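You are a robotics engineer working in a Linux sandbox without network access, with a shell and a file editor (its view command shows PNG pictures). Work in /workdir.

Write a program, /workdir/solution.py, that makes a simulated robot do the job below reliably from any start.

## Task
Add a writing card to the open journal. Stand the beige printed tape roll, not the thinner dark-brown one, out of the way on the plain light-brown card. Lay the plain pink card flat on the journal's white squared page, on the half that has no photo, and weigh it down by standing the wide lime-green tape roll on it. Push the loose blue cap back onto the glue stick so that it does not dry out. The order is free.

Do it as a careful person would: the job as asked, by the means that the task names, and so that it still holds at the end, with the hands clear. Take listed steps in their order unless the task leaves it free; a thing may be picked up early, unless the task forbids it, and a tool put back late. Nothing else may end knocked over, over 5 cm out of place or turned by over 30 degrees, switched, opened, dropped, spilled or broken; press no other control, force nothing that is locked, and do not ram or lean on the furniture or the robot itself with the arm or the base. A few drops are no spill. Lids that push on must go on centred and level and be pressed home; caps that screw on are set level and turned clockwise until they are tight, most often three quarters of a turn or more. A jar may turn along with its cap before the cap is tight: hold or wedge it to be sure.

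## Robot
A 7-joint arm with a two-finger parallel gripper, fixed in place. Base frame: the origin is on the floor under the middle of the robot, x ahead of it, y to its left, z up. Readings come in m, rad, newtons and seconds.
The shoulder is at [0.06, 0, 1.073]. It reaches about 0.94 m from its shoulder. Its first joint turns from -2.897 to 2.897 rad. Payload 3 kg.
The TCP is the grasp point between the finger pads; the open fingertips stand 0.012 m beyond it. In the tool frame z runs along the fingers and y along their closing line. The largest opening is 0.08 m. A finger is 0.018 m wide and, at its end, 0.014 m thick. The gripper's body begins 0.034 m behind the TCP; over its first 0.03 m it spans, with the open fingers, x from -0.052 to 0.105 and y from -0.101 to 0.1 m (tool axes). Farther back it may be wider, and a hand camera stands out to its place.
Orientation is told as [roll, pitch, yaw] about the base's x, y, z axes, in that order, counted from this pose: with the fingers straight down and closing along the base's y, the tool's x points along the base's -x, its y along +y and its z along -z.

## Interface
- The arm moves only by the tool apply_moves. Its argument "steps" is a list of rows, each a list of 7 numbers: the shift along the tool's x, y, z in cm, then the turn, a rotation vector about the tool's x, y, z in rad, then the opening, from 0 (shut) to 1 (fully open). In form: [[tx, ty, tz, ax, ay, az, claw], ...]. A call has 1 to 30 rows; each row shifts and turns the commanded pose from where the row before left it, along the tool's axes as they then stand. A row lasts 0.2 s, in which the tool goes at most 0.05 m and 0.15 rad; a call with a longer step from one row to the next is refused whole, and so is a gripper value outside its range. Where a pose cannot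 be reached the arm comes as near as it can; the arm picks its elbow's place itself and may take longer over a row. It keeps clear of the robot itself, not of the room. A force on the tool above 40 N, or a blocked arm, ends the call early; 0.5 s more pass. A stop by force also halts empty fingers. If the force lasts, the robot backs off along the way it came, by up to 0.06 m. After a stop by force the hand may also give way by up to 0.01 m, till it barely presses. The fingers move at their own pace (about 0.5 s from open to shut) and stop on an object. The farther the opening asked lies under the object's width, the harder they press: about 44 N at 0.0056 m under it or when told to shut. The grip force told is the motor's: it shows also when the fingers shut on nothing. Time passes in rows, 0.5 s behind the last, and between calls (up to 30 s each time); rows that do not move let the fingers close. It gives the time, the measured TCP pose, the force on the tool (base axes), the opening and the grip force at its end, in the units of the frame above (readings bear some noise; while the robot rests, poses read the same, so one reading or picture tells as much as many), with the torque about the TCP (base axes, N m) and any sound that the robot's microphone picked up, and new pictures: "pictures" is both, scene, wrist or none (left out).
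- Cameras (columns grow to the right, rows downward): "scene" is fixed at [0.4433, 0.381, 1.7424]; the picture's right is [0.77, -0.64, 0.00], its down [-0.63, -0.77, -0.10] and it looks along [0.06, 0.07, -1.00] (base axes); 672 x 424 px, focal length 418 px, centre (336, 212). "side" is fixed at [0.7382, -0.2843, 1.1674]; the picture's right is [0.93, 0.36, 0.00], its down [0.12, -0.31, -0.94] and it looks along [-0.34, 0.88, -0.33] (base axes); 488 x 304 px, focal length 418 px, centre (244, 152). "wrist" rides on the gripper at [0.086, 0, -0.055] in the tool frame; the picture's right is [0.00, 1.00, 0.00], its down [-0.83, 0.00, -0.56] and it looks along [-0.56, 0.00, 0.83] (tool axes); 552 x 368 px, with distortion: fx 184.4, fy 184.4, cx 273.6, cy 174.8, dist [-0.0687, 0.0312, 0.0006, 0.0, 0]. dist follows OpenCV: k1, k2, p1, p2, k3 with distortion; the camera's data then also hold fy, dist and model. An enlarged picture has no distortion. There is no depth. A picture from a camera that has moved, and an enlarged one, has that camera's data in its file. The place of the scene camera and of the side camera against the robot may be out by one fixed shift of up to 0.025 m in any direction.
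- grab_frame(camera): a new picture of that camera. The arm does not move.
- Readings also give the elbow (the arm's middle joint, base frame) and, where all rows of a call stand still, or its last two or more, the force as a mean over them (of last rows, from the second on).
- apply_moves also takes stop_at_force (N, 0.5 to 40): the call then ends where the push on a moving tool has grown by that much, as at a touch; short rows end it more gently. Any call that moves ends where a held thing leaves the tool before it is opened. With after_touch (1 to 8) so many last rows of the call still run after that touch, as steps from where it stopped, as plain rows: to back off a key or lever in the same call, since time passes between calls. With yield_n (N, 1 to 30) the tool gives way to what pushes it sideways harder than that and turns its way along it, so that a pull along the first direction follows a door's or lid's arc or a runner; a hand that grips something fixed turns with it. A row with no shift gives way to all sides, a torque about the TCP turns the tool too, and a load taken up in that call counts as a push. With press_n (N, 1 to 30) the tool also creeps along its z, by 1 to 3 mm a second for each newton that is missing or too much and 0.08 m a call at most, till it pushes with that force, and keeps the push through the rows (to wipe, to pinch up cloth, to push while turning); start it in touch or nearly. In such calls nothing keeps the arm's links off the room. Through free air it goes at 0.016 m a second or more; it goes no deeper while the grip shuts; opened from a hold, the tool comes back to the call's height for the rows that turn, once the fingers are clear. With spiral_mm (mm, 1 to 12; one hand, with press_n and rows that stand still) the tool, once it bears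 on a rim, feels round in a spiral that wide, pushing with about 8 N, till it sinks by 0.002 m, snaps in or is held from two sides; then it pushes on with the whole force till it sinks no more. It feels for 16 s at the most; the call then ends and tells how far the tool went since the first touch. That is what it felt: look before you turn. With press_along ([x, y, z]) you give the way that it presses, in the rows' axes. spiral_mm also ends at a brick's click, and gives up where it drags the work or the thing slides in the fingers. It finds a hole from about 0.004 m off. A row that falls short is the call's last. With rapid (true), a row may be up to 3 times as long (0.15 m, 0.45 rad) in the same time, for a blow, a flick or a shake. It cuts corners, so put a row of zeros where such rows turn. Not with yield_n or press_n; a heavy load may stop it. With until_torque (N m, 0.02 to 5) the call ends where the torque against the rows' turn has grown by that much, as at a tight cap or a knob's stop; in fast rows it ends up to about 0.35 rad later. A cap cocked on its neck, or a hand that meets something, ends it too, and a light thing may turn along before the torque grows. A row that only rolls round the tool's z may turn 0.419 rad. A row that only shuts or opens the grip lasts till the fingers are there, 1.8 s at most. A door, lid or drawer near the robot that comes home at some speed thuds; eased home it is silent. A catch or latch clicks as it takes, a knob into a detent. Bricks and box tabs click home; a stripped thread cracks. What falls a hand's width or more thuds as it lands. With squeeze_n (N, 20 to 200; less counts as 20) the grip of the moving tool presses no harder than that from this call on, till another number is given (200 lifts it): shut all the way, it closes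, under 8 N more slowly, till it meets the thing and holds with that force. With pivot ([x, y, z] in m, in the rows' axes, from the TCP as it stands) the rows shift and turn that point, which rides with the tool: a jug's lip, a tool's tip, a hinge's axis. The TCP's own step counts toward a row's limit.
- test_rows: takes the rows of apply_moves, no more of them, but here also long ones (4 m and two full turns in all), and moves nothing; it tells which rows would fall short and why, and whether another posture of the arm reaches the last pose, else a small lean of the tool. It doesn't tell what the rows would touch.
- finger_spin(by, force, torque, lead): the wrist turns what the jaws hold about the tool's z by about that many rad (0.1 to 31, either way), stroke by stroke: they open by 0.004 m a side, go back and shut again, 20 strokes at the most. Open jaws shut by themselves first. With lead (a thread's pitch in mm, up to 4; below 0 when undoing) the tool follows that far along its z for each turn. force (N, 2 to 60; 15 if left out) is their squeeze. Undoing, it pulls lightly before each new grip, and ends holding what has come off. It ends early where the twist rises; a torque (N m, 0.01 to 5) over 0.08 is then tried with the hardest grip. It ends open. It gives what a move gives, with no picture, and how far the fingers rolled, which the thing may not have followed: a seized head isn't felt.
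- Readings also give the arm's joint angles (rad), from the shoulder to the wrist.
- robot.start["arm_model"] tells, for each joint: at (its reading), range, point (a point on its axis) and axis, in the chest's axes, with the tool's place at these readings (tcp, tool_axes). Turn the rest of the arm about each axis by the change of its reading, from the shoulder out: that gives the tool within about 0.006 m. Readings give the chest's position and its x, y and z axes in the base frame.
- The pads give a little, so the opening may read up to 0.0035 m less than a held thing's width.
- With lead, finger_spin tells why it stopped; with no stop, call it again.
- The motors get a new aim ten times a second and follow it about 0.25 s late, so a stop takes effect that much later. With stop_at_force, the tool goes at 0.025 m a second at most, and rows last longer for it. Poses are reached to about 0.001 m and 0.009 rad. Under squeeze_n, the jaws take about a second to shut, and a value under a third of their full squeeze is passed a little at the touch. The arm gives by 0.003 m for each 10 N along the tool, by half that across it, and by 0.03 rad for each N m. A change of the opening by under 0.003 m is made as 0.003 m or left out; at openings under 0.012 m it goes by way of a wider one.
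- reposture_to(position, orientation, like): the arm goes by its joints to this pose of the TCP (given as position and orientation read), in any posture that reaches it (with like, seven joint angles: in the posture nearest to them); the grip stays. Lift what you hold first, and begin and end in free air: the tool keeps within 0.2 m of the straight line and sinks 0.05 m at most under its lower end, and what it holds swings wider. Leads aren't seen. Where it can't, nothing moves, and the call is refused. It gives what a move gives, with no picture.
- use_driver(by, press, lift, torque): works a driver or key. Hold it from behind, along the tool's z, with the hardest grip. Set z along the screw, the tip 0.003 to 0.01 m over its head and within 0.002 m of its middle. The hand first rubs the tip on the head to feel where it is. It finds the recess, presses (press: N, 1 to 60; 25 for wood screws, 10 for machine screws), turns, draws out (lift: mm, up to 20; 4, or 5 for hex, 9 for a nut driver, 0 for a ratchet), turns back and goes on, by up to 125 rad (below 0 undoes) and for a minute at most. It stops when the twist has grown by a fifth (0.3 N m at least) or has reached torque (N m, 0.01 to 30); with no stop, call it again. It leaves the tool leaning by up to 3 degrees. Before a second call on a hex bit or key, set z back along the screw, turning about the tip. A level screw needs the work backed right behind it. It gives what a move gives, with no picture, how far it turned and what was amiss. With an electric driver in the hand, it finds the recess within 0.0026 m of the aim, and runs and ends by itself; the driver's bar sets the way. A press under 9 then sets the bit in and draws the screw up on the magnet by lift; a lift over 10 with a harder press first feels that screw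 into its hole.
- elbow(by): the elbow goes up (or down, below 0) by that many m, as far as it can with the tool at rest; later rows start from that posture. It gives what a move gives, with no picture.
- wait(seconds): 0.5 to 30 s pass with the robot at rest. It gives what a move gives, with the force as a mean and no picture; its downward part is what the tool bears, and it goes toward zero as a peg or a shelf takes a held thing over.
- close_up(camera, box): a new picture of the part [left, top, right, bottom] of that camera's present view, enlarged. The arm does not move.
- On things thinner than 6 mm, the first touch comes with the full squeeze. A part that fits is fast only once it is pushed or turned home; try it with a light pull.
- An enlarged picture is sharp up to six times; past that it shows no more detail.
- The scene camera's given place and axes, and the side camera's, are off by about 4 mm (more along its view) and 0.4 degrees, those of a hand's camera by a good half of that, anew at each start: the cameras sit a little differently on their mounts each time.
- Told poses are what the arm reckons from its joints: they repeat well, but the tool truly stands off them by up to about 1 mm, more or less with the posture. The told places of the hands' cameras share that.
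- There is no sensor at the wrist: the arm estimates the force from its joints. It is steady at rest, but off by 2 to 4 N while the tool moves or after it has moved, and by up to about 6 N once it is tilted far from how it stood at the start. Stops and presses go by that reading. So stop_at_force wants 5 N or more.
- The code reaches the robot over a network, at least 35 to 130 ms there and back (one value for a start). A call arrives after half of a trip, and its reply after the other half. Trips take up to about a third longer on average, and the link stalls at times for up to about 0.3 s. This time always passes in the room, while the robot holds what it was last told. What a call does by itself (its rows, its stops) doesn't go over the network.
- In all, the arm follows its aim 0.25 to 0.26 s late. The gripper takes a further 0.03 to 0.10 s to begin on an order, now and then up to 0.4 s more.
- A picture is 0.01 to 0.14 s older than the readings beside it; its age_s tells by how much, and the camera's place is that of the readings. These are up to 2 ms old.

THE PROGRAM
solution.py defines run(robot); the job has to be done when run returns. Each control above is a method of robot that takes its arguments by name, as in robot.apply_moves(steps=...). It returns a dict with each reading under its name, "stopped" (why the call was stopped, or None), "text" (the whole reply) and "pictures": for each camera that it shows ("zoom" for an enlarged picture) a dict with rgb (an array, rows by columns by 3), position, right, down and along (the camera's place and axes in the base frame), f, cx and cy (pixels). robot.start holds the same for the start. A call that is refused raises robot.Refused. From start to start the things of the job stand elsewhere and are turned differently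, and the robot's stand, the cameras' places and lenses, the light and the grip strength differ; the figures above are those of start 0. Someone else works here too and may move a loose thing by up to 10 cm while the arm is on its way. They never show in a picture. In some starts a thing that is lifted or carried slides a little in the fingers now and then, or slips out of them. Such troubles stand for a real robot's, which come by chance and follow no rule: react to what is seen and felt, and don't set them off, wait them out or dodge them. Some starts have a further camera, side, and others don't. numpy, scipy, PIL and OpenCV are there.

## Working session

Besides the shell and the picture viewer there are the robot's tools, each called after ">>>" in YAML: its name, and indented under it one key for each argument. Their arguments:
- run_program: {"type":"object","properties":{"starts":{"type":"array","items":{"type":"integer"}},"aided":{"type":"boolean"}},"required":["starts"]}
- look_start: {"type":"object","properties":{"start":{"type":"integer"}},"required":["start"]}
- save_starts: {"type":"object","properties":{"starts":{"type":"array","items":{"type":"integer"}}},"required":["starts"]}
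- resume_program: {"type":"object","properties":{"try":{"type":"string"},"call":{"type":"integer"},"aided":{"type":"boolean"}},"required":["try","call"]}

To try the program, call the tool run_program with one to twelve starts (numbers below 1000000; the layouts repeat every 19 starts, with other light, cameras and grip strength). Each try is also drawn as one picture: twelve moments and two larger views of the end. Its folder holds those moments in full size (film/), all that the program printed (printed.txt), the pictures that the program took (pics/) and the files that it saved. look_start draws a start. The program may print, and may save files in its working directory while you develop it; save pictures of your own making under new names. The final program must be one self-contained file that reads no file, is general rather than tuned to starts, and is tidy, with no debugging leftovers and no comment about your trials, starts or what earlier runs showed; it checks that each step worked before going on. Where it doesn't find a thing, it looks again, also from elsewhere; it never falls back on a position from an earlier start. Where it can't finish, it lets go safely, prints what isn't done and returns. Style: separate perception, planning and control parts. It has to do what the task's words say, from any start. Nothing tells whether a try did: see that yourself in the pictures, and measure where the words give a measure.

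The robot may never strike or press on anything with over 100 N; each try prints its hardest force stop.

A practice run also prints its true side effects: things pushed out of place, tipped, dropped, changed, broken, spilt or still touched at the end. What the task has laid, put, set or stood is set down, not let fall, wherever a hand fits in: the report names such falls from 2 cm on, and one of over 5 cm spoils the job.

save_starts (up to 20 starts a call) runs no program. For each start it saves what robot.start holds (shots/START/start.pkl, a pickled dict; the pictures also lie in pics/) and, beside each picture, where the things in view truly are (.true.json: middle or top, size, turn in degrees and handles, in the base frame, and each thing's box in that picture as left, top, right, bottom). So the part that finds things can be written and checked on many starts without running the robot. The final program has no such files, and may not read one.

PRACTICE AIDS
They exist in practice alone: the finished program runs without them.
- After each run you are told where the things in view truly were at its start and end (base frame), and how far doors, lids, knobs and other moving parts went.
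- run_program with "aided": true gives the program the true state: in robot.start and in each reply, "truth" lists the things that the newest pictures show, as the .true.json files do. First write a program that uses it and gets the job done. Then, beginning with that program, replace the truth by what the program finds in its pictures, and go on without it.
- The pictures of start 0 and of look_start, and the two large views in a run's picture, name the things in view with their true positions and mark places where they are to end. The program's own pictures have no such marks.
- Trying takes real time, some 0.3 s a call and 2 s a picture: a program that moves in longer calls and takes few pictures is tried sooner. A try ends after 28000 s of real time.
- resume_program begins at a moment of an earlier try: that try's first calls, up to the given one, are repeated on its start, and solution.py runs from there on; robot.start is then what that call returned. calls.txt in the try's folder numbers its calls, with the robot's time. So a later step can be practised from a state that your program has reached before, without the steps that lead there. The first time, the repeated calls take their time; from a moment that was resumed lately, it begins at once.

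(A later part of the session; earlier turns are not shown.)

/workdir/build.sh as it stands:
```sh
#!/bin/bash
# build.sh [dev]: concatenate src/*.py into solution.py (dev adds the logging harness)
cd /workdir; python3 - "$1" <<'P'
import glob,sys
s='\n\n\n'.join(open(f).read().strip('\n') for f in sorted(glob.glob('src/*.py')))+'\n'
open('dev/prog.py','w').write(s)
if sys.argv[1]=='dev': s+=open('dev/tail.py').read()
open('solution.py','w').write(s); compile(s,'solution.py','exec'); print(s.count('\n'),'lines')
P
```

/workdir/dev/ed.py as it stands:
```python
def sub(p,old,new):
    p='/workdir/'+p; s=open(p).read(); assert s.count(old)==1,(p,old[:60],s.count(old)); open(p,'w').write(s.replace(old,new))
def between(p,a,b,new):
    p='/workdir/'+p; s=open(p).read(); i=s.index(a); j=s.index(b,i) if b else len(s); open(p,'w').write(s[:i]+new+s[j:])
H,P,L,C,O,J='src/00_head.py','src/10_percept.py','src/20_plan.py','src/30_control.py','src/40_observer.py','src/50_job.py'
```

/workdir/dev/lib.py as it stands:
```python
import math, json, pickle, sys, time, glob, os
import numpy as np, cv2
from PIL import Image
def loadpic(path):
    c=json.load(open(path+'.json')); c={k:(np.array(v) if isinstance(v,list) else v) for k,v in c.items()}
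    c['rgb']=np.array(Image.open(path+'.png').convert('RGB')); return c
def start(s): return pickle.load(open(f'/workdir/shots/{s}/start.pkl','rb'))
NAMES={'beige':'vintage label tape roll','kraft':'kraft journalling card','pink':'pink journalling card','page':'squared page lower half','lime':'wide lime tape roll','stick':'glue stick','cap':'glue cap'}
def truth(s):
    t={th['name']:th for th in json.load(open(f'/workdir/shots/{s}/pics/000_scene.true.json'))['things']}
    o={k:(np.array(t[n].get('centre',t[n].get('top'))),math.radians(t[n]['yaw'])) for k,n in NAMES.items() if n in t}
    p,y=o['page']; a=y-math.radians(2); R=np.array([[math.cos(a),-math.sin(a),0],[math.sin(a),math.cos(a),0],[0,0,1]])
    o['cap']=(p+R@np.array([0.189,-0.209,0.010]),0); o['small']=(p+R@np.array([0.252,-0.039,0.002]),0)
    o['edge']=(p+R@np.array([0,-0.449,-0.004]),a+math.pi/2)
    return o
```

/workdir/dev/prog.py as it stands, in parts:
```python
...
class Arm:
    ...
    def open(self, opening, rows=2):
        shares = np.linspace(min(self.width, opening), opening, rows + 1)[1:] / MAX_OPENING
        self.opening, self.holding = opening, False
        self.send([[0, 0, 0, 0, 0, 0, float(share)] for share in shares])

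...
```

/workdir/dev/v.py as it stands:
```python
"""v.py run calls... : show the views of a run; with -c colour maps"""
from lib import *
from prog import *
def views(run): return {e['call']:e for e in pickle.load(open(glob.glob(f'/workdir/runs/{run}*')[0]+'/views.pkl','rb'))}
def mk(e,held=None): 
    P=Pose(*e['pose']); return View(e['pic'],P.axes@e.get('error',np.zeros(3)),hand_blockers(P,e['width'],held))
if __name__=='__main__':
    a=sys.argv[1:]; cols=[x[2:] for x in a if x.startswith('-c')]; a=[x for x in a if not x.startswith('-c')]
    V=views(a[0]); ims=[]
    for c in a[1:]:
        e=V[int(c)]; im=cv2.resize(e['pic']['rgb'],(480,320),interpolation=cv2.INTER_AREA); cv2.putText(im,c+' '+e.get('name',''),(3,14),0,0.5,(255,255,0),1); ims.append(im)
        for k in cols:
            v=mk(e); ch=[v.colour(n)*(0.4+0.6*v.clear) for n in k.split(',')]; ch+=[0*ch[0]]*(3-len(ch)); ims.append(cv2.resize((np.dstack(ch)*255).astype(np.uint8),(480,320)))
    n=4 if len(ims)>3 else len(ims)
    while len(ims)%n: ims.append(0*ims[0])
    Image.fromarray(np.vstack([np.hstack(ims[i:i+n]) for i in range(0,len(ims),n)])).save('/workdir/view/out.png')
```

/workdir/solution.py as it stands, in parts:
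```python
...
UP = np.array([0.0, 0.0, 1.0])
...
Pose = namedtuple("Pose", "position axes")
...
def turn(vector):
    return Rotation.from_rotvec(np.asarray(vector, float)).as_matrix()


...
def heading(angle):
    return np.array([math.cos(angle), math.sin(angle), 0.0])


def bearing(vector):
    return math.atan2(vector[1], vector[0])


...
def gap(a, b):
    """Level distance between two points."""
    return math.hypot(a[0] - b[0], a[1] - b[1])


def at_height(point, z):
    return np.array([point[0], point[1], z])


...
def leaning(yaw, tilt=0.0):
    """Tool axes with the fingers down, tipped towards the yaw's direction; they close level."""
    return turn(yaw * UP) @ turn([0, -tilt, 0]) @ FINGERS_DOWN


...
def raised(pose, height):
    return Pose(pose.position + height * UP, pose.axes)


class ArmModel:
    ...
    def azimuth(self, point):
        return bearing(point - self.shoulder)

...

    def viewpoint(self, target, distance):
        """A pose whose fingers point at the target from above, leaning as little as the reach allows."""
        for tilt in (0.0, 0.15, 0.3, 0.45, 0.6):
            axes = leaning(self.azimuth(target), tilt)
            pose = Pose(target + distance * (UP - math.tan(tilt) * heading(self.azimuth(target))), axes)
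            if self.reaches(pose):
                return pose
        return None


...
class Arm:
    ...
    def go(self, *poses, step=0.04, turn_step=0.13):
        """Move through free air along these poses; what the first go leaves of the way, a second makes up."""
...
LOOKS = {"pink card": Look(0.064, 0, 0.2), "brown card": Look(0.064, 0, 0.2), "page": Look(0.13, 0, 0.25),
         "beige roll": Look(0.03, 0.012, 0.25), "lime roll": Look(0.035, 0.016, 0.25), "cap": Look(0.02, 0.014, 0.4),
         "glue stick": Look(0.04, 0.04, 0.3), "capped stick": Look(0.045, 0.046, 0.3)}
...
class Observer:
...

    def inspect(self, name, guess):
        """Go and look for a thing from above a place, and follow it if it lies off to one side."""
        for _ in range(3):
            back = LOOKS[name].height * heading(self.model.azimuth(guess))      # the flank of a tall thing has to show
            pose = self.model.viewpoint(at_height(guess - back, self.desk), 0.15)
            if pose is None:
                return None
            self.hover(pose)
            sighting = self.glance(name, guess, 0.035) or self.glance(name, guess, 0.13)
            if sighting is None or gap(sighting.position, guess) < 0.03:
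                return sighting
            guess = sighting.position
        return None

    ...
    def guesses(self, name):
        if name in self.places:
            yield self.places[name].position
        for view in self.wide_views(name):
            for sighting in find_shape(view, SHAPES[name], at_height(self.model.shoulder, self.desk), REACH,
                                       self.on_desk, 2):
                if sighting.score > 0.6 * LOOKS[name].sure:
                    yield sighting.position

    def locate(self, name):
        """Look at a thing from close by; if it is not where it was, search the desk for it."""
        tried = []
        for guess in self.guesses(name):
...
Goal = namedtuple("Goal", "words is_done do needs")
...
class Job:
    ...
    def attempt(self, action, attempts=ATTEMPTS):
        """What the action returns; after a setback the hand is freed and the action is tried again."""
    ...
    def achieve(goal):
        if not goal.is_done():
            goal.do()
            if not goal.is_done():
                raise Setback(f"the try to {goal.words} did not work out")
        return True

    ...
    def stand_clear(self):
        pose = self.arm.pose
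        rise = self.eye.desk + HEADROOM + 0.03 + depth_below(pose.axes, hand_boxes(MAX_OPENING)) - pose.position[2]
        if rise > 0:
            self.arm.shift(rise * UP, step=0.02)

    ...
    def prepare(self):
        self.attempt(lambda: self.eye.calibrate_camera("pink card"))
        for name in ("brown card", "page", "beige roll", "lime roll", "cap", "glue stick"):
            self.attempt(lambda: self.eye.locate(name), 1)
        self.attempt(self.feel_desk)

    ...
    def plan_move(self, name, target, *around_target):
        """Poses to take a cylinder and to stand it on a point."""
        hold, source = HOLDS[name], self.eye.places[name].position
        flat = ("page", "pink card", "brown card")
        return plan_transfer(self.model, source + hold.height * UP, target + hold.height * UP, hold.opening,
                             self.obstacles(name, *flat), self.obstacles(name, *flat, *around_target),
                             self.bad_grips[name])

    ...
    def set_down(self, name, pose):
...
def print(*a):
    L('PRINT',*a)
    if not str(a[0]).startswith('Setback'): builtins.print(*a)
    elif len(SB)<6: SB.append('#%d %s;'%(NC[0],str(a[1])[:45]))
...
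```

>>> run_program:
  starts: [210,227,228,229]
  aided: true

```text
start 210: the program ran to its end; ended at 289 s after 196 calls; force stops 0; side effects: none; picture: runs/034_start210/film.png
truly, at the start (base frame, m): vintage label tape roll middle [0.451, 0.713, 0.767], turned -31.0 degrees; kraft journalling card middle [0.327, 0.509, 0.75], turned -103.0 degrees; pink journalling card middle [0.363, 0.333, 0.75], turned -77.0 degrees; squared page lower half top [0.471, 0.699, 0.754], turned 2.0 degrees; wide lime tape roll middle [0.209, 0.731, 0.766], turned 157.0 degrees; glue stick middle [0.757, 0.387, 0.79], turned 154.0 degrees; pen cap middle [0.16, 0.549, 0.756], turned 2.0 degrees; black journal pen middle [0.106, 0.547, 0.755], turned 2.0 degrees
truly, at the end (base frame, m): vintage label tape roll middle [0.328, 0.508, 0.763], turned -176.0 degrees; kraft journalling card middle [0.327, 0.509, 0.75], turned -103.0 degrees; pink journalling card middle [0.47, 0.7, 0.755], turned 0.0 degrees; squared page lower half top [0.471, 0.699, 0.754], turned 2.0 degrees; wide lime tape roll middle [0.471, 0.697, 0.771], turned 139.0 degrees; glue stick middle [0.756, 0.387, 0.79], turned 151.0 degrees; glue cap middle [0.756, 0.387, 0.829], turned -14.0 degrees; double-sided tape roll middle [0.838, 0.588, 0.754], turned -93.0 degrees; small kraft tape roll middle [0.723, 0.66, 0.756], turned -78.0 degrees; playground photo middle [0.808, 0.661, 0.751], its own corners [[0.78, 0.599, 0.751], [0.856, 0.613, 0.751], [0.835, 0.723, 0.751], [0.76, 0.709, 0.751]], 100% lying open; botanical book page middle [0.828, 0.658, 0.75], its own corners [[0.79, 0.57, 0.75], [0.908, 0.605, 0.75], [0.866, 0.747, 0.75], [0.748, 0.712, 0.75]], 100%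 lying open; bead page marker middle [0.537, 0.643, 0.755], turned to 0.4 degrees (shut -100.0, open 100.0); bead page marker middle [0.521, 0.642, 0.755], turned to 0.4 degrees (shut -100.0, open 100.0); black tape roll middle [0.717, 0.719, 0.756], turned -125.0 degrees; navy tape roll middle [0.794, 0.715, 0.757], turned 16.0 degrees; poem page middle [0.906, 0.685, 0.751], its own corners [[0.795, 0.633, 0.751], [0.935, 0.566, 0.75], [1.015, 0.737, 0.763], [0.878, 0.805, 0.75]], 100% lying open
truly, parts that move: bead page marker turns from -100 (shut) to 100 (open) degrees: 0.4 at the start, 0.4 to 0.4 on the way, 0.4 at the end; bead page marker turns from -100 (shut) to 100 (open) degrees: 0.4 at the start, 0.4 to 0.4 on the way, 0.4 at the end; squared page turns from 0 (shut) to 180 (open) degrees: 180 at the start, 180 to 180 on the way, 180 at the end; journal front cover turns from 0 (shut) to 180 (open) degrees: 180 at the start, 180 to 180 on the way, 180 at the end; checked page turns from 0 (shut) to 180 (open) degrees: -0 at the start, -0 to -0 on the way, -0 at the end; tea-stained page turns from 0 (shut) to 180 (open) degrees: -0 at the start, -0 to -0 on the way, -0 at the end; blue page turns from 0 (shut) to 180 (open) degrees: -0 at the start, -0 to -0 on the way, -0 at the end; wallet flap turns from 179 (shut) to 0 (open) degrees: -0 at the start, -0 to -0 on the way, -0 at the end
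All done.
card [-0.3  0.7] -1 lime [-0.8 -1. ] beige [-0.3 -0.5] |

start 227: the program ran to its end; ended at 290 s after 184 calls; force stops 0; side effects: none; picture: runs/034_start227/film.png
truly, at the start (base frame, m): vintage label tape roll middle [0.398, 0.695, 0.767], turned -103.0 degrees; kraft journalling card middle [0.282, 0.497, 0.75], turned -90.0 degrees; pink journalling card middle [0.407, 0.449, 0.75], turned 159.0 degrees; squared page lower half top [0.421, 0.699, 0.754], turned 2.0 degrees; wide lime tape roll middle [0.159, 0.731, 0.766], turned 157.0 degrees; glue stick middle [0.758, 0.347, 0.79], turned 161.0 degrees; black journal pen middle [0.056, 0.547, 0.755], turned 2.0 degrees; pen cap middle [0.11, 0.549, 0.756], turned 2.0 degrees; meadow sticker photo middle [0.027, 0.616, 0.751], turned 0.0 degrees; beach sticker photo middle [-0.057, 0.616, 0.751], turned 0.0 degrees; sticker liner board middle [-0.015, 0.68, 0.751], turned 0.0 degrees; floral washi strip middle [0.03, 0.692, 0.751], turned 1.0 degrees; vintage washi strip middle [-0.06, 0.692, 0.751], turned 2.0 degrees; star washi strip middle [0.03, 0.728, 0.751], turned -1.0 degrees; navy washi strip middle [-0.06, 0.728, 0.751], turned 0.0 degrees; cream journalling card middle [-0.165, 0.69, 0.75], turned 4.0 degrees
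truly, at the end (base frame, m): vintage label tape roll middle [0.282, 0.497, 0.763], turned -100.0 degrees; kraft journalling card middle [0.282, 0.497, 0.75], turned -90.0 degrees; pink journalling card middle [0.42, 0.7, 0.755], turned -180.0 degrees; squared page lower half top [0.421, 0.699, 0.754], turned 2.0 degrees; wide lime tape roll middle [0.421, 0.7, 0.771], turned 137.0 degrees; glue stick middle [0.758, 0.346, 0.79], turned 161.0 degrees; glue cap middle [0.758, 0.346, 0.829], turned -16.0 degrees; double-sided tape roll middle [0.788, 0.588, 0.754], turned -93.0 degrees; small kraft tape roll middle [0.673, 0.66, 0.756], turned -78.0 degrees; playground photo middle [0.758, 0.661, 0.751], its own corners [[0.73, 0.599, 0.751], [0.806, 0.613, 0.751], [0.785, 0.723, 0.751], [0.71, 0.709, 0.751]], 100% lying open; botanical book page middle [0.778, 0.658, 0.75], its own corners [[0.74, 0.57, 0.75], [0.858, 0.605, 0.75], [0.816, 0.747, 0.75], [0.698, 0.712, 0.75]], 100% lying open; poem page middle [0.856, 0.685, 0.751], its own corners [[0.745, 0.633, 0.751], [0.885, 0.566, 0.75], [0.965, 0.737, 0.763], [0.828, 0.805, 0.75]], 100% lying open; navy tape roll middle [0.744, 0.715, 0.757], turned 16.0 degrees; black tape roll middle [0.667, 0.719, 0.756], turned -125.0 degrees; charcoal tape roll middle [0.792, 0.732, 0.761], turned 63.0 degrees; peach paper sheet middle [0.807, 0.734, 0.75], its own corners [[0.759, 0.635, 0.75], [0.892, 0.664, 0.75], [0.856, 0.833, 0.75], [0.722, 0.805, 0.75]], 100% lying open
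truly, parts that move: squared page turns from 0 (shut) to 180 (open) degrees: 180 at the start, 180 to 180 on the way, 180 at the end; journal front cover turns from 0 (shut) to 180 (open) degrees: 180 at the start, 180 to 180 on the way, 180 at the end; checked page turns from 0 (shut) to 180 (open) degrees: -0 at the start, -0 to -0 on the way, -0 at the end; tea-stained page turns from 0 (shut) to 180 (open) degrees: -0 at the start, -0 to -0 on the way, -0 at the end; blue page turns from 0 (shut) to 180 (open) degrees: -0 at the start, -0 to -0 on the way, -0 at the end; bead page marker turns from -100 (shut) to 100 (open) degrees: 0.4 at the start, 0.4 to 0.4 on the way, 0.4 at the end; bead page marker turns from -100 (shut) to 100 (open) degrees: 0.4 at the start, 0.4 to 0.4 on the way, 0.4 at the end; wallet flap turns from 179 (shut) to 0 (open) degrees: -0 at the start, -0 to -0 on the way, -0 at the end
All done.
card [-0.1  0.8] -2 lime [ 0.8 -0.8] beige [0.3 0.5] |

start 228: the program ran to its end; ended at 246 s after 173 calls; force stops 0; side effects: none; picture: runs/034_start228/film.png
truly, at the start (base frame, m): vintage label tape roll middle [0.449, 0.684, 0.767], turned -25.0 degrees; kraft journalling card middle [0.346, 0.486, 0.75], turned 51.0 degrees; pink journalling card middle [0.413, 0.318, 0.75], turned -154.0 degrees; squared page lower half top [0.471, 0.699, 0.754], turned 2.0 degrees; wide lime tape roll middle [0.209, 0.731, 0.766], turned 157.0 degrees; glue stick middle [0.759, 0.343, 0.79], turned 45.0 degrees
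truly, at the end (base frame, m): vintage label tape roll middle [0.345, 0.488, 0.763], turned -26.0 degrees; kraft journalling card middle [0.347, 0.487, 0.75], turned 51.0 degrees; pink journalling card middle [0.469, 0.7, 0.755], turned -180.0 degrees; squared page lower half top [0.471, 0.699, 0.754], turned 2.0 degrees; wide lime tape roll middle [0.468, 0.699, 0.771], turned 139.0 degrees; glue stick middle [0.761, 0.344, 0.79], turned 44.0 degrees; glue cap middle [0.761, 0.344, 0.829], turned -14.0 degrees; double-sided tape roll middle [0.838, 0.588, 0.754], turned -93.0 degrees; small kraft tape roll middle [0.723, 0.66, 0.756], turned -78.0 degrees; playground photo middle [0.808, 0.661, 0.751], its own corners [[0.78, 0.599, 0.751], [0.856, 0.613, 0.751], [0.835, 0.723, 0.751], [0.76, 0.709, 0.751]], 100% lying open; botanical book page middle [0.828, 0.658, 0.75], its own corners [[0.79, 0.57, 0.75], [0.908, 0.605, 0.75], [0.866, 0.747, 0.75], [0.748, 0.712, 0.75]], 100% lying open; bead page marker middle [0.537, 0.643, 0.755], turned to 0.4 degrees (shut -100.0, open 100.0); bead page marker middle [0.521, 0.642, 0.755], turned to 0.4 degrees (shut -100.0, open 100.0); black tape roll middle [0.717, 0.719, 0.756], turned -125.0 degrees; navy tape roll middle [0.794, 0.715, 0.757], turned 16.0 degrees; poem page middle [0.906, 0.685, 0.751], its own corners [[0.795, 0.633, 0.751], [0.935, 0.566, 0.75], [1.015, 0.737, 0.763], [0.878, 0.805, 0.75]], 100% lying open
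truly, parts that move: bead page marker turns from -100 (shut) to 100 (open) degrees: 0.4 at the start, 0.4 to 0.4 on the way, 0.4 at the end; bead page marker turns from -100 (shut) to 100 (open) degrees: 0.4 at the start, 0.4 to 0.4 on the way, 0.4 at the end; squared page turns from 0 (shut) to 180 (open) degrees: 180 at the start, 180 to 180 on the way, 180 at the end; journal front cover turns from 0 (shut) to 180 (open) degrees: 180 at the start, 180 to 180 on the way, 180 at the end; checked page turns from 0 (shut) to 180 (open) degrees: -0 at the start, -0 to -0 on the way, -0 at the end; tea-stained page turns from 0 (shut) to 180 (open) degrees: -0 at the start, -0 to -0 on the way, -0 at the end; blue page turns from 0 (shut) to 180 (open) degrees: -0 at the start, -0 to -0 on the way, -0 at the end; wallet flap turns from 179 (shut) to 0 (open) degrees: -0 at the start, -0 to -0 on the way, -0 at the end
All done.
card [-1.4  2.4] -1 lime [0.2 1.3] beige [0.8 1.9] |

start 229: the program ran to its end; ended at 307 s after 215 calls; force stops 0; side effects: none; picture: runs/034_start229/film.png
truly, at the start (base frame, m): vintage label tape roll middle [0.451, 0.713, 0.767], turned -31.0 degrees; kraft journalling card middle [0.327, 0.509, 0.75], turned -103.0 degrees; pink journalling card middle [0.363, 0.333, 0.75], turned -77.0 degrees; squared page lower half top [0.471, 0.699, 0.754], turned 2.0 degrees; wide lime tape roll middle [0.209, 0.731, 0.766], turned 157.0 degrees; glue stick middle [0.757, 0.387, 0.79], turned 154.0 degrees; glue cap middle [0.66, 0.49, 0.764], turned 0.0 degrees
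truly, at the end (base frame, m): vintage label tape roll middle [0.327, 0.507, 0.763], turned -173.0 degrees; kraft journalling card middle [0.327, 0.509, 0.75], turned -103.0 degrees; pink journalling card middle [0.47, 0.7, 0.755], turned 0.0 degrees; squared page lower half top [0.471, 0.699, 0.754], turned 2.0 degrees; wide lime tape roll middle [0.47, 0.698, 0.771], turned 139.0 degrees; glue stick middle [0.758, 0.387, 0.79], turned 154.0 degrees; glue cap middle [0.758, 0.387, 0.829], turned -10.0 degrees; double-sided tape roll middle [0.838, 0.588, 0.754], turned -93.0 degrees; small kraft tape roll middle [0.723, 0.66, 0.756], turned -78.0 degrees; playground photo middle [0.808, 0.661, 0.751], its own corners [[0.78, 0.599, 0.751], [0.856, 0.613, 0.751], [0.835, 0.723, 0.751], [0.76, 0.709, 0.751]], 100% lying open; botanical book page middle [0.828, 0.658, 0.75], its own corners [[0.79, 0.57, 0.75], [0.908, 0.605, 0.75], [0.866, 0.747, 0.75], [0.748, 0.712, 0.75]], 100% lying open; bead page marker middle [0.537, 0.643, 0.755], turned to 0.4 degrees (shut -100.0, open 100.0); bead page marker middle [0.521, 0.642, 0.755], turned to 0.4 degrees (shut -100.0, open 100.0); black tape roll middle [0.717, 0.719, 0.756], turned -125.0 degrees; navy tape roll middle [0.794, 0.715, 0.757], turned 16.0 degrees; poem page middle [0.906, 0.685, 0.751], its own corners [[0.795, 0.633, 0.751], [0.935, 0.566, 0.75], [1.015, 0.737, 0.763], [0.878, 0.805, 0.75]], 100% lying open
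truly, parts that move: bead page marker turns from -100 (shut) to 100 (open) degrees: 0.4 at the start, 0.4 to 0.4 on the way, 0.4 at the end; bead page marker turns from -100 (shut) to 100 (open) degrees: 0.4 at the start, 0.4 to 0.4 on the way, 0.4 at the end; squared page turns from 0 (shut) to 180 (open) degrees: 180 at the start, 180 to 180 on the way, 180 at the end; journal front cover turns from 0 (shut) to 180 (open) degrees: 180 at the start, 180 to 180 on the way, 180 at the end; checked page turns from 0 (shut) to 180 (open) degrees: -0 at the start, -0 to -0 on the way, -0 at the end; tea-stained page turns from 0 (shut) to 180 (open) degrees: -0 at the start, -0 to -0 on the way, -0 at the end; blue page turns from 0 (shut) to 180 (open) degrees: -0 at the start, -0 to -0 on the way, -0 at the end; wallet flap turns from 179 (shut) to 0 (open) degrees: -0 at the start, -0 to -0 on the way, -0 at the end
All done.
card [-0.2  0.6] -2 lime [-1.  -0.2] beige [-1.3  0.2] | #144 it slipped out of the fingers;
```

```bash
cd /workdir && grep -n "move_stick_aside\|spot_aside\|NoRoom" src/*.py && cat > dev/y6.py <<'E'
def _run(robot):
    job=Job(robot); eye=job.eye; arm=job.arm; m=job.model
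    job.prepare()
    cap=eye.locate('cap'); stick=eye.locate('glue stick')
    rng=np.random.default_rng(int(abs(stick.position[0])*1e4))
    a=bearing(stick.position-cap.position)+rng.uniform(-1,1)
    spot=cap.position+0.031*heading(a)
    def bring():
        eye.locate('glue stick')
        take,put=job.plan_move('glue stick',spot); job.take('glue stick',take); job.put_back=None
        arm.go(raised(arm.pose,0.003),raised(Pose(put.position,take.axes),0.003),step=0.008); job.set_down('glue stick',Pose(put.position,take.axes)); job.stand_clear()
    job.attempt(bring,2)
    builtins.print('gap',round(gap(eye.locate('cap').position,eye.locate('glue stick').position),3))
    g=Goal('cap',job.stick_is_capped,job.cap_stick,None)
    builtins.print(job.attempt(lambda:job.achieve(g)))
E
./build.sh dev; (cat solution.py dev/y6.py) > s.tmp && mv s.tmp solution.py
```

```text
src/00_head.py:40:class NoRoom(Setback):
src/20_plan.py:177:        raise NoRoom("the hand has no room, or no reach, to take it and set it down")
src/20_plan.py:212:        raise NoRoom("the hand has no room, or no reach, to stand the fallen cap up")
src/20_plan.py:216:def spot_aside(point, edge, obstacles):
src/50_job.py:347:        except NoRoom:
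src/50_job.py:349:                self.move_stick_aside()
src/50_job.py:368:    def move_stick_aside(self):
src/50_job.py:370:        spot = spot_aside(self.eye.locate("glue stick").position, self.eye.edge, self.obstacles("glue stick"))
1776 lines
```

>>> run_program:
  starts: [229,224,216,218]
  aided: true

```text
start 229: the program ran to its end; ended at 159 s after 109 calls; force stops 0; side effects: none; picture: runs/035_start229/film.png
truly, at the start (base frame, m): vintage label tape roll middle [0.451, 0.713, 0.767], turned -31.0 degrees; kraft journalling card middle [0.327, 0.509, 0.75], turned -103.0 degrees; pink journalling card middle [0.363, 0.333, 0.75], turned -77.0 degrees; squared page lower half top [0.471, 0.699, 0.754], turned 2.0 degrees; wide lime tape roll middle [0.209, 0.731, 0.766], turned 157.0 degrees; glue stick middle [0.757, 0.387, 0.79], turned 154.0 degrees; glue cap middle [0.66, 0.49, 0.764], turned 0.0 degrees
truly, at the end (base frame, m): vintage label tape roll middle [0.451, 0.713, 0.767], turned -31.0 degrees; kraft journalling card middle [0.327, 0.509, 0.75], turned -103.0 degrees; pink journalling card middle [0.363, 0.333, 0.75], turned -77.0 degrees; squared page lower half top [0.471, 0.699, 0.754], turned 2.0 degrees; wide lime tape roll middle [0.209, 0.731, 0.766], turned 157.0 degrees; glue stick middle [0.732, 0.469, 0.79], turned 153.0 degrees; glue cap middle [0.732, 0.469, 0.829], turned 39.0 degrees; double-sided tape roll middle [0.838, 0.588, 0.754], turned -93.0 degrees; small kraft tape roll middle [0.723, 0.66, 0.756], turned -78.0 degrees; playground photo middle [0.808, 0.661, 0.751], its own corners [[0.78, 0.599, 0.751], [0.856, 0.613, 0.751], [0.835, 0.723, 0.751], [0.76, 0.709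, 0.751]], 100% lying open; bead page marker middle [0.537, 0.643, 0.755], turned to 0.4 degrees (shut -100.0, open 100.0); botanical book page middle [0.828, 0.658, 0.75], its own corners [[0.79, 0.57, 0.75], [0.908, 0.605, 0.75], [0.866, 0.747, 0.75], [0.748, 0.712, 0.75]], 100% lying open; bead page marker middle [0.521, 0.642, 0.755], turned to 0.4 degrees (shut -100.0, open 100.0); black tape roll middle [0.717, 0.719, 0.756], turned -125.0 degrees; navy tape roll middle [0.794, 0.715, 0.757], turned 16.0 degrees; charcoal tape roll middle [0.842, 0.732, 0.761], turned 63.0 degrees
truly, parts that move: bead page marker turns from -100 (shut) to 100 (open) degrees: 0.4 at the start, 0.4 to 0.4 on the way, 0.4 at the end; bead page marker turns from -100 (shut) to 100 (open) degrees: 0.4 at the start, 0.4 to 0.4 on the way, 0.4 at the end; squared page turns from 0 (shut) to 180 (open) degrees: 180 at the start, 180 to 180 on the way, 180 at the end; journal front cover turns from 0 (shut) to 180 (open) degrees: 180 at the start, 180 to 180 on the way, 180 at the end; checked page turns from 0 (shut) to 180 (open) degrees: -0 at the start, -0 to -0 on the way, -0 at the end; tea-stained page turns from 0 (shut) to 180 (open) degrees: -0 at the start, -0 to -0 on the way, -0 at the end; blue page turns from 0 (shut) to 180 (open) degrees: -0 at the start, -0 to -0 on the way, -0 at the end; wallet flap turns from 179 (shut) to 0 (open) degrees: -0 at the start, -0 to -0 on the way, -0 at the end
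gap 0.031
True
card [-362.7  120.3] -79 lime [402.7 140.6] beige [ 200.2 -130.8] | #81 the hand has no room, or no reach, to take it;

start 224: the program ran to its end; ended at 146 s after 109 calls; force stops 0; side effects: none; picture: runs/035_start224/film.png
truly, at the start (base frame, m): vintage label tape roll middle [0.347, 0.706, 0.767], turned 72.0 degrees; kraft journalling card middle [0.216, 0.392, 0.75], turned 165.0 degrees; pink journalling card middle [0.338, 0.32, 0.75], turned 124.0 degrees; squared page lower half top [0.371, 0.699, 0.754], turned 2.0 degrees; wide lime tape roll middle [0.109, 0.731, 0.766], turned 157.0 degrees; glue stick middle [0.508, 0.406, 0.79], turned -173.0 degrees; black journal pen middle [0.006, 0.547, 0.755], turned 2.0 degrees; pen cap middle [0.06, 0.549, 0.756], turned 2.0 degrees; meadow sticker photo middle [-0.023, 0.616, 0.751], turned 0.0 degrees; beach sticker photo middle [-0.107, 0.616, 0.751], turned 0.0 degrees; sticker liner board middle [-0.065, 0.68, 0.751], turned 0.0 degrees; floral washi strip middle [-0.02, 0.692, 0.751], turned 1.0 degrees; vintage washi strip middle [-0.11, 0.692, 0.751], turned 2.0 degrees; star washi strip middle [-0.02, 0.728, 0.751], turned -1.0 degrees; navy washi strip middle [-0.11, 0.728, 0.751], turned 0.0 degrees; cream journalling card middle [-0.215, 0.69, 0.75], turned 4.0 degrees
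truly, at the end (base frame, m): vintage label tape roll middle [0.347, 0.706, 0.767], turned 72.0 degrees; kraft journalling card middle [0.216, 0.392, 0.75], turned 165.0 degrees; pink journalling card middle [0.338, 0.32, 0.75], turned 124.0 degrees; squared page lower half top [0.371, 0.699, 0.754], turned 2.0 degrees; wide lime tape roll middle [0.109, 0.731, 0.766], turned 157.0 degrees; glue stick middle [0.535, 0.471, 0.79], turned -173.0 degrees; glue cap middle [0.56, 0.49, 0.764], turned 0.0 degrees; bead page marker middle [0.421, 0.642, 0.755], turned to 0.4 degrees (shut -100.0, open 100.0); bead page marker middle [0.437, 0.643, 0.755], turned to 0.4 degrees (shut -100.0, open 100.0)
truly, parts that move: bead page marker turns from -100 (shut) to 100 (open) degrees: 0.4 at the start, 0.4 to 0.4 on the way, 0.4 at the end; bead page marker turns from -100 (shut) to 100 (open) degrees: 0.4 at the start, 0.4 to 0.4 on the way, 0.4 at the end; squared page turns from 0 (shut) to 180 (open) degrees: 180 at the start, 180 to 180 on the way, 180 at the end; journal front cover turns from 0 (shut) to 180 (open) degrees: 180 at the start, 180 to 180 on the way, 180 at the end; checked page turns from 0 (shut) to 180 (open) degrees: -0 at the start, -0 to -0 on the way, -0 at the end; tea-stained page turns from 0 (shut) to 180 (open) degrees: -0 at the start, -0 to -0 on the way, -0 at the end; blue page turns from 0 (shut) to 180 (open) degrees: -0 at the start, -0 to -0 on the way, -0 at the end; wallet flap turns from 179 (shut) to 0 (open) degrees: -0 at the start, -0 to -0 on the way, -0 at the end
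l last):
  File "solution.py", line 1769, in run
    try: _run(robot)
         ~~~~^^^^^^^
  File "solution.py", line 1789, in _run
    builtins.print('gap',round(gap(eye.locate('cap').position,eye.locate('glue stick').position),3))
                                   ~~~~~~~~~~^^^^^^^
  File "solution.py", line 1750, in g
    L(n,*[x for x in a if isinstance(x,str)]); r=f(self,*a,**k)
                                                 ~^^^^^^^^^^^^^
  File "solution.py", line 1230, in locate
    raise Setback(f"the {name} is nowhere to be seen")
<run_path>.Setback: the cap is nowhere to be seen

card [-377.4   46.1] -58 lime [419.4 214.2] beige [ 309.4 -142.1] |

start 216: the program ran to its end; ended at 110 s after 78 calls; force stops 0; side effects: glue stick was pushed out of place; picture: runs/035_start216/film.png
truly, at the start (base frame, m): vintage label tape roll middle [0.667, -0.455, 0.767], turned -166.0 degrees; kraft journalling card middle [0.362, -0.337, 0.75], turned -72.0 degrees; pink journalling card middle [0.342, -0.545, 0.75], turned -39.0 degrees; squared page lower half top [0.649, -0.471, 0.754], turned -88.0 degrees; wide lime tape roll middle [0.681, -0.209, 0.766], turned 67.0 degrees; glue stick middle [0.243, -0.613, 0.79], turned -158.0 degrees
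truly, at the end (base frame, m): vintage label tape roll middle [0.667, -0.455, 0.767], turned -166.0 degrees; kraft journalling card middle [0.362, -0.337, 0.75], turned -72.0 degrees; pink journalling card middle [0.342, -0.545, 0.75], turned -39.0 degrees; squared page lower half top [0.649, -0.471, 0.754], turned -88.0 degrees; wide lime tape roll middle [0.681, -0.209, 0.766], turned 67.0 degrees; glue stick middle [0.426, -0.633, 0.79], turned -157.0 degrees; glue cap middle [0.44, -0.66, 0.764], turned -90.0 degrees; pen cap middle [0.499, -0.16, 0.756], turned -88.0 degrees; bead page marker middle [0.592, -0.521, 0.755], turned to 0.4 degrees (shut -100.0, open 100.0); bead page marker middle [0.593, -0.538, 0.755], turned to 0.4 degrees (shut -100.0, open 100.0)
truly, parts that move: bead page marker turns from -100 (shut) to 100 (open) degrees: 0.4 at the start, 0.4 to 0.4 on the way, 0.4 at the end; checked page turns from 0 (shut) to 180 (open) degrees: -0 at the start, -0 to -0 on the way, -0 at the end; tea-stained page turns from 0 (shut) to 180 (open) degrees: -0 at the start, -0 to -0 on the way, -0 at the end; blue page turns from 0 (shut) to 180 (open) degrees: -0 at the start, -0 to -0 on the way, -0 at the end; squared page turns from 0 (shut) to 180 (open) degrees: 180 at the start, 180 to 180 on the way, 180 at the end; journal front cover turns from 0 (shut) to 180 (open) degrees: 180 at the start, 180 to 180 on the way, 180 at the end; bead page marker turns from -100 (shut) to 100 (open) degrees: 0.4 at the start, 0.4 to 0.4 on the way, 0.4 at the end; bead page marker turns from -100 (shut) to 100 (open) degrees: 0.4 at the start, 0.4 to 0.4 on the way, 0.4 at the end
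l last):
  File "solution.py", line 1769, in run
    try: _run(robot)
         ~~~~^^^^^^^
  File "solution.py", line 1789, in _run
    builtins.print('gap',round(gap(eye.locate('cap').position,eye.locate('glue stick').position),3))
                                   ~~~~~~~~~~^^^^^^^
  File "solution.py", line 1750, in g
    L(n,*[x for x in a if isinstance(x,str)]); r=f(self,*a,**k)
                                                 ~^^^^^^^^^^^^^
  File "solution.py", line 1230, in locate
    raise Setback(f"the {name} is nowhere to be seen")
<run_path>.Setback: the cap is nowhere to be seen

card [-309.1  -64.1] 49 lime [349.7 324.4] beige [ 301.1 -128. ] |

start 218: the program ran to its end; ended at 146 s after 97 calls; force stops 0; side effects: glue stick was pushed out of place; picture: runs/035_start218/film.png
truly, at the start (base frame, m): vintage label tape roll middle [0.597, 0.552, 0.767], turned 152.0 degrees; kraft journalling card middle [0.228, 0.458, 0.75], turned -107.0 degrees; pink journalling card middle [0.327, 0.315, 0.75], turned 86.0 degrees; squared page lower half top [0.58, 0.551, 0.754], turned -43.0 degrees; wide lime tape roll middle [0.417, 0.758, 0.766], turned 112.0 degrees; glue stick middle [0.637, -0.063, 0.79], turned -111.0 degrees; glue cap middle [0.566, 0.269, 0.764], turned -45.0 degrees; small kraft tape roll middle [0.731, 0.345, 0.756], turned -123.0 degrees; double-sided tape roll middle [0.761, 0.212, 0.754], turned -138.0 degrees
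truly, at the end (base frame, m): vintage label tape roll middle [0.597, 0.552, 0.767], turned 152.0 degrees; kraft journalling card middle [0.228, 0.458, 0.75], turned -107.0 degrees; pink journalling card middle [0.327, 0.315, 0.75], turned 86.0 degrees; squared page lower half top [0.58, 0.551, 0.754], turned -43.0 degrees; wide lime tape roll middle [0.417, 0.758, 0.766], turned 112.0 degrees; glue stick middle [0.63, 0.231, 0.79], turned -112.0 degrees; glue cap middle [0.63, 0.231, 0.829], turned 5.0 degrees; double-sided tape roll middle [0.761, 0.212, 0.754], turned -138.0 degrees; small kraft tape roll middle [0.731, 0.345, 0.756], turned -123.0 degrees; playground photo middle [0.791, 0.286, 0.751], its own corners [[0.728, 0.261, 0.751], [0.791, 0.218, 0.751], [0.854, 0.31, 0.751], [0.791, 0.353, 0.751]], 100% lying open; botanical book page middle [0.803, 0.269, 0.75], its own corners [[0.714, 0.233, 0.75], [0.822, 0.175, 0.75], [0.893, 0.305, 0.75], [0.785, 0.364, 0.75]], 100% lying open; bead page marker middle [0.587, 0.464, 0.755], turned to 0.4 degrees (shut -100.0, open 100.0); black tape roll middle [0.768, 0.39, 0.756], turned -170.0 degrees; navy tape roll middle [0.819, 0.333, 0.757], turned -29.0 degrees; bead page marker middle [0.574, 0.475, 0.755], turned to 0.4 degrees (shut -100.0, open 100.0); charcoal tape roll middle [0.865, 0.312, 0.761], turned 18.0 degrees
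truly, parts that move: squared page turns from 0 (shut) to 180 (open) degrees: 180 at the start, 180 to 180 on the way, 180 at the end; journal front cover turns from 0 (shut) to 180 (open) degrees: 180 at the start, 180 to 180 on the way, 180 at the end; checked page turns from 0 (shut) to 180 (open) degrees: -0 at the start, -0 to -0 on the way, -0 at the end; tea-stained page turns from 0 (shut) to 180 (open) degrees: -0 at the start, -0 to -0 on the way, -0 at the end; blue page turns from 0 (shut) to 180 (open) degrees: -0 at the start, -0 to -0 on the way, -0 at the end; bead page marker turns from -100 (shut) to 100 (open) degrees: 0.4 at the start, 0.4 to 0.4 on the way, 0.4 at the end; bead page marker turns from -100 (shut) to 100 (open) degrees: 0.4 at the start, 0.4 to 0.4 on the way, 0.4 at the end; wallet flap turns from 179 (shut) to 0 (open) degrees: -0 at the start, -0 to -0 on the way, -0 at the end
gap 0.03
True
card [-344.1   24.2] -51 lime [384.9 237.3] beige [ 321.9 -204.2] | #69 the hand has no room, or no reach, to take it;
```

```bash
cd /workdir && for r in 224 216; do grep -n "SEE cap\|^locate cap" runs/035_start$r/log.txt | cut -c1-120 | tail -n +3 | head -12; echo; done
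```

```text
56:locate cap
58:  #61 SEE cap [0.5608 0.4892 0.7505] -136.8 score 0.83  err [ 0.8 -0.8]
83:locate cap
85:  #80 SEE cap None r 0.035 0.09
86:  #81 SEE cap None r 0.13 0.06

42:locate cap
44:  #31 SEE cap [ 0.4388 -0.6598  0.7502] 120.1 score 0.82  err [-1.2  0.2]
69:locate cap
71:  #50 SEE cap None r 0.035 0.07
72:  #51 SEE cap None r 0.13 0.03
```

```bash
cd /workdir/dev && python3 v.py 035_start224 80 81 && cp ../view/out.png ../view/a.png && python3 v.py 035_start216 50 51 && python3 -c "
from PIL import Image; import numpy as np
Image.fromarray(np.vstack([np.array(Image.open('/workdir/view/a.png')),np.array(Image.open('/workdir/view/out.png'))])).save('/workdir/view/out.png')"
```

```text
(no output)
```

View /workdir/view/out.png

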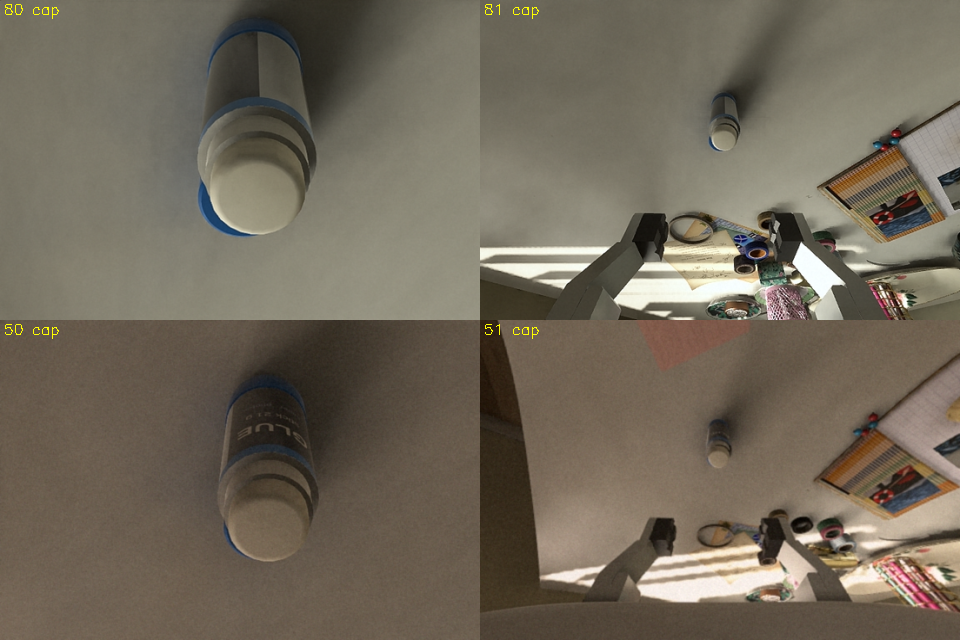

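```bash
cd /workdir && PYTHONPATH=dev python3 - <<'E'
from ed import *
sub(L,'''    def viewpoint(self, target, distance):''','''    def viewpoint(self, target, distance, twist=0.0):''')
sub(L,'''            axes = leaning(self.azimuth(target), tilt)
''','''            axes = leaning(self.azimuth(target), tilt) @ turn([0, 0, -twist])
''')
sub(O,'''            back = LOOKS[name].height * heading(self.model.azimuth(guess))      # the flank of a tall thing has to show
            pose = self.model.viewpoint(at_height(guess - back, self.desk), 0.15)
''','''            twist = 1.5 if not name.endswith("stick") and self.behind_stick(guess) else 0.0
            back = LOOKS[name].height * heading(self.model.azimuth(guess) + twist)      # so that its flank shows
            pose = self.model.viewpoint(at_height(guess - back, self.desk), 0.15, twist)
''')
sub(O,'''    def inspect(self, name, guess):''','''    def behind_stick(self, point):
        """Whether the glue stick hides this point from a hand that looks at it straight on."""
        stick = self.places.get("glue stick")
        if stick is None:
            return False
        beyond, aside, _ = (point - stick.position) @ turn(self.model.azimuth(point) * UP)
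        return 0 < beyond < 0.07 and abs(aside) < 0.03

    def inspect(self, name, guess):''')
sub(O,'''                if sighting.score > 0.6 * LOOKS[name].sure:
                    yield sighting.position
''','''                if sighting.score > 0.6 * LOOKS[name].sure:
                    yield sighting.position
        if name == "cap" and "glue stick" in self.places:
            stick = self.places["glue stick"].position
            yield stick + 0.03 * heading(self.model.azimuth(stick))
''')
E
./build.sh dev; (cat solution.py dev/y6.py) > s.tmp && mv s.tmp solution.py
```

```text
1788 lines
```

>>> run_program:
  starts: [224,216]
  aided: true

```text
start 224: the program ran to its end; ended at 200 s after 127 calls; force stops 0; side effects: none; picture: runs/036_start224/film.png
truly, at the start (base frame, m): vintage label tape roll middle [0.347, 0.706, 0.767], turned 72.0 degrees; kraft journalling card middle [0.216, 0.392, 0.75], turned 165.0 degrees; pink journalling card middle [0.338, 0.32, 0.75], turned 124.0 degrees; squared page lower half top [0.371, 0.699, 0.754], turned 2.0 degrees; wide lime tape roll middle [0.109, 0.731, 0.766], turned 157.0 degrees; glue stick middle [0.508, 0.406, 0.79], turned -173.0 degrees; black journal pen middle [0.006, 0.547, 0.755], turned 2.0 degrees; pen cap middle [0.06, 0.549, 0.756], turned 2.0 degrees; meadow sticker photo middle [-0.023, 0.616, 0.751], turned 0.0 degrees; beach sticker photo middle [-0.107, 0.616, 0.751], turned 0.0 degrees; sticker liner board middle [-0.065, 0.68, 0.751], turned 0.0 degrees; floral washi strip middle [-0.02, 0.692, 0.751], turned 1.0 degrees; vintage washi strip middle [-0.11, 0.692, 0.751], turned 2.0 degrees; star washi strip middle [-0.02, 0.728, 0.751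], turned -1.0 degrees; navy washi strip middle [-0.11, 0.728, 0.751], turned 0.0 degrees; cream journalling card middle [-0.215, 0.69, 0.75], turned 4.0 degrees
truly, at the end (base frame, m): vintage label tape roll middle [0.347, 0.706, 0.767], turned 72.0 degrees; kraft journalling card middle [0.216, 0.392, 0.75], turned 165.0 degrees; pink journalling card middle [0.338, 0.32, 0.75], turned 124.0 degrees; squared page lower half top [0.371, 0.699, 0.754], turned 2.0 degrees; wide lime tape roll middle [0.109, 0.731, 0.766], turned 157.0 degrees; glue stick middle [0.499, 0.451, 0.79], turned -172.0 degrees; glue cap middle [0.499, 0.451, 0.829], turned -170.0 degrees; bead page marker middle [0.437, 0.643, 0.755], turned to 0.4 degrees (shut -100.0, open 100.0); bead page marker middle [0.421, 0.642, 0.755], turned to 0.4 degrees (shut -100.0, open 100.0); small kraft tape roll middle [0.623, 0.66, 0.756], turned -78.0 degrees; double-sided tape roll middle [0.738, 0.588, 0.754], turned -93.0 degrees; black tape roll middle [0.617, 0.719, 0.756], turned -125.0 degrees; checked page middle [0.468, 0.758, 0.757], turned to -0.0 degrees (shut 0.0, open 180.0); tea-stained page middle [0.47, 0.758, 0.756], turned to -0.0 degrees (shut 0.0, open 180.0); blue page middle [0.472, 0.759, 0.755], turned to -0.0 degrees (shut 0.0, open 180.0); journal middle [0.474, 0.759, 0.752], turned 2.0 degrees
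truly, parts that move: bead page marker turns from -100 (shut) to 100 (open) degrees: 0.4 at the start, 0.4 to 0.4 on the way, 0.4 at the end; bead page marker turns from -100 (shut) to 100 (open) degrees: 0.4 at the start, 0.4 to 0.4 on the way, 0.4 at the end; squared page turns from 0 (shut) to 180 (open) degrees: 180 at the start, 180 to 180 on the way, 180 at the end; journal front cover turns from 0 (shut) to 180 (open) degrees: 180 at the start, 180 to 180 on the way, 180 at the end; checked page turns from 0 (shut) to 180 (open) degrees: -0 at the start, -0 to -0 on the way, -0 at the end; tea-stained page turns from 0 (shut) to 180 (open) degrees: -0 at the start, -0 to -0 on the way, -0 at the end; blue page turns from 0 (shut) to 180 (open) degrees: -0 at the start, -0 to -0 on the way, -0 at the end; wallet flap turns from 179 (shut) to 0 (open) degrees: -0 at the start, -0 to -0 on the way, -0 at the end
gap 0.031
True
card [-377.4   45.7] -58 lime [419.  214.5] beige [ 308.8 -142.4] | #97 the hand has no room, or no reach, to take it;

start 216: the program ran to its end; ended at 225 s after 150 calls; force stops 0; side effects: glue stick/cap tipped; glue stick was pushed out of place; picture: runs/036_start216/film.png
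truly, at the start (base frame, m): vintage label tape roll middle [0.667, -0.455, 0.767], turned -166.0 degrees; kraft journalling card middle [0.362, -0.337, 0.75], turned -72.0 degrees; pink journalling card middle [0.342, -0.545, 0.75], turned -39.0 degrees; squared page lower half top [0.649, -0.471, 0.754], turned -88.0 degrees; wide lime tape roll middle [0.681, -0.209, 0.766], turned 67.0 degrees; glue stick middle [0.243, -0.613, 0.79], turned -158.0 degrees
truly, at the end (base frame, m): vintage label tape roll middle [0.667, -0.455, 0.767], turned -166.0 degrees; kraft journalling card middle [0.362, -0.337, 0.75], turned -72.0 degrees; pink journalling card middle [0.424, -0.523, 0.75], turned -38.0 degrees; squared page lower half top [0.649, -0.471, 0.754], turned -88.0 degrees; wide lime tape roll middle [0.681, -0.209, 0.766], turned 67.0 degrees; glue stick middle [0.488, -0.492, 0.791], turned -156.0 degrees; bead page marker middle [0.592, -0.521, 0.755], turned to 0.4 degrees (shut -100.0, open 100.0); bead page marker middle [0.593, -0.538, 0.755], turned to 0.4 degrees (shut -100.0, open 100.0); glue cap middle [0.418, -0.608, 0.764], turned -173.0 degrees; squared page middle [0.705, -0.471, 0.754], turned to 180.0 degrees (shut 0.0, open 180.0); journal front cover middle [0.705, -0.47, 0.752], turned to 180.0 degrees (shut 0.0, open 180.0); checked page middle [0.708, -0.568, 0.757], turned to -0.0 degrees (shut 0.0, open 180.0); tea-stained page middle [0.708, -0.57, 0.756], turned to -0.0 degrees (shut 0.0, open 180.0); blue page middle [0.708, -0.572, 0.755], turned to -0.0 degrees (shut 0.0, open 180.0); journal middle [0.708, -0.574, 0.752], turned -88.0 degrees; small kraft tape roll middle [0.61, -0.723, 0.756], turned -168.0 degrees
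truly, parts that move: bead page marker turns from -100 (shut) to 100 (open) degrees: 0.4 at the start, 0.4 to 0.4 on the way, 0.4 at the end; checked page turns from 0 (shut) to 180 (open) degrees: -0 at the start, -0 to -0 on the way, -0 at the end; tea-stained page turns from 0 (shut) to 180 (open) degrees: -0 at the start, -0 to -0 on the way, -0 at the end; blue page turns from 0 (shut) to 180 (open) degrees: -0 at the start, -0 to -0 on the way, -0 at the end; squared page turns from 0 (shut) to 180 (open) degrees: 180 at the start, 180 to 180 on the way, 180 at the end; journal front cover turns from 0 (shut) to 180 (open) degrees: 180 at the start, 180 to 180 on the way, 180 at the end; bead page marker turns from -100 (shut) to 100 (open) degrees: 0.4 at the start, 0.4 to 0.4 on the way, 0.4 at the end; bead page marker turns from -100 (shut) to 100 (open) degrees: 0.4 at the start, 0.4 to 0.4 on the way, 0.4 at the end
gap 0.031
None
card [-309.2  -63.3] 49 lime [349.6 323.6] beige [ 300.9 -128.9] | #69 the hand has no room, or no reach, to take it; #88 the hand has no room, or no reach, to take it; #102 it slipped out of the fingers; #127 the hand has no room, or no reach, to stand t; #148 the hand has no room, or no reach, to stand t;
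```

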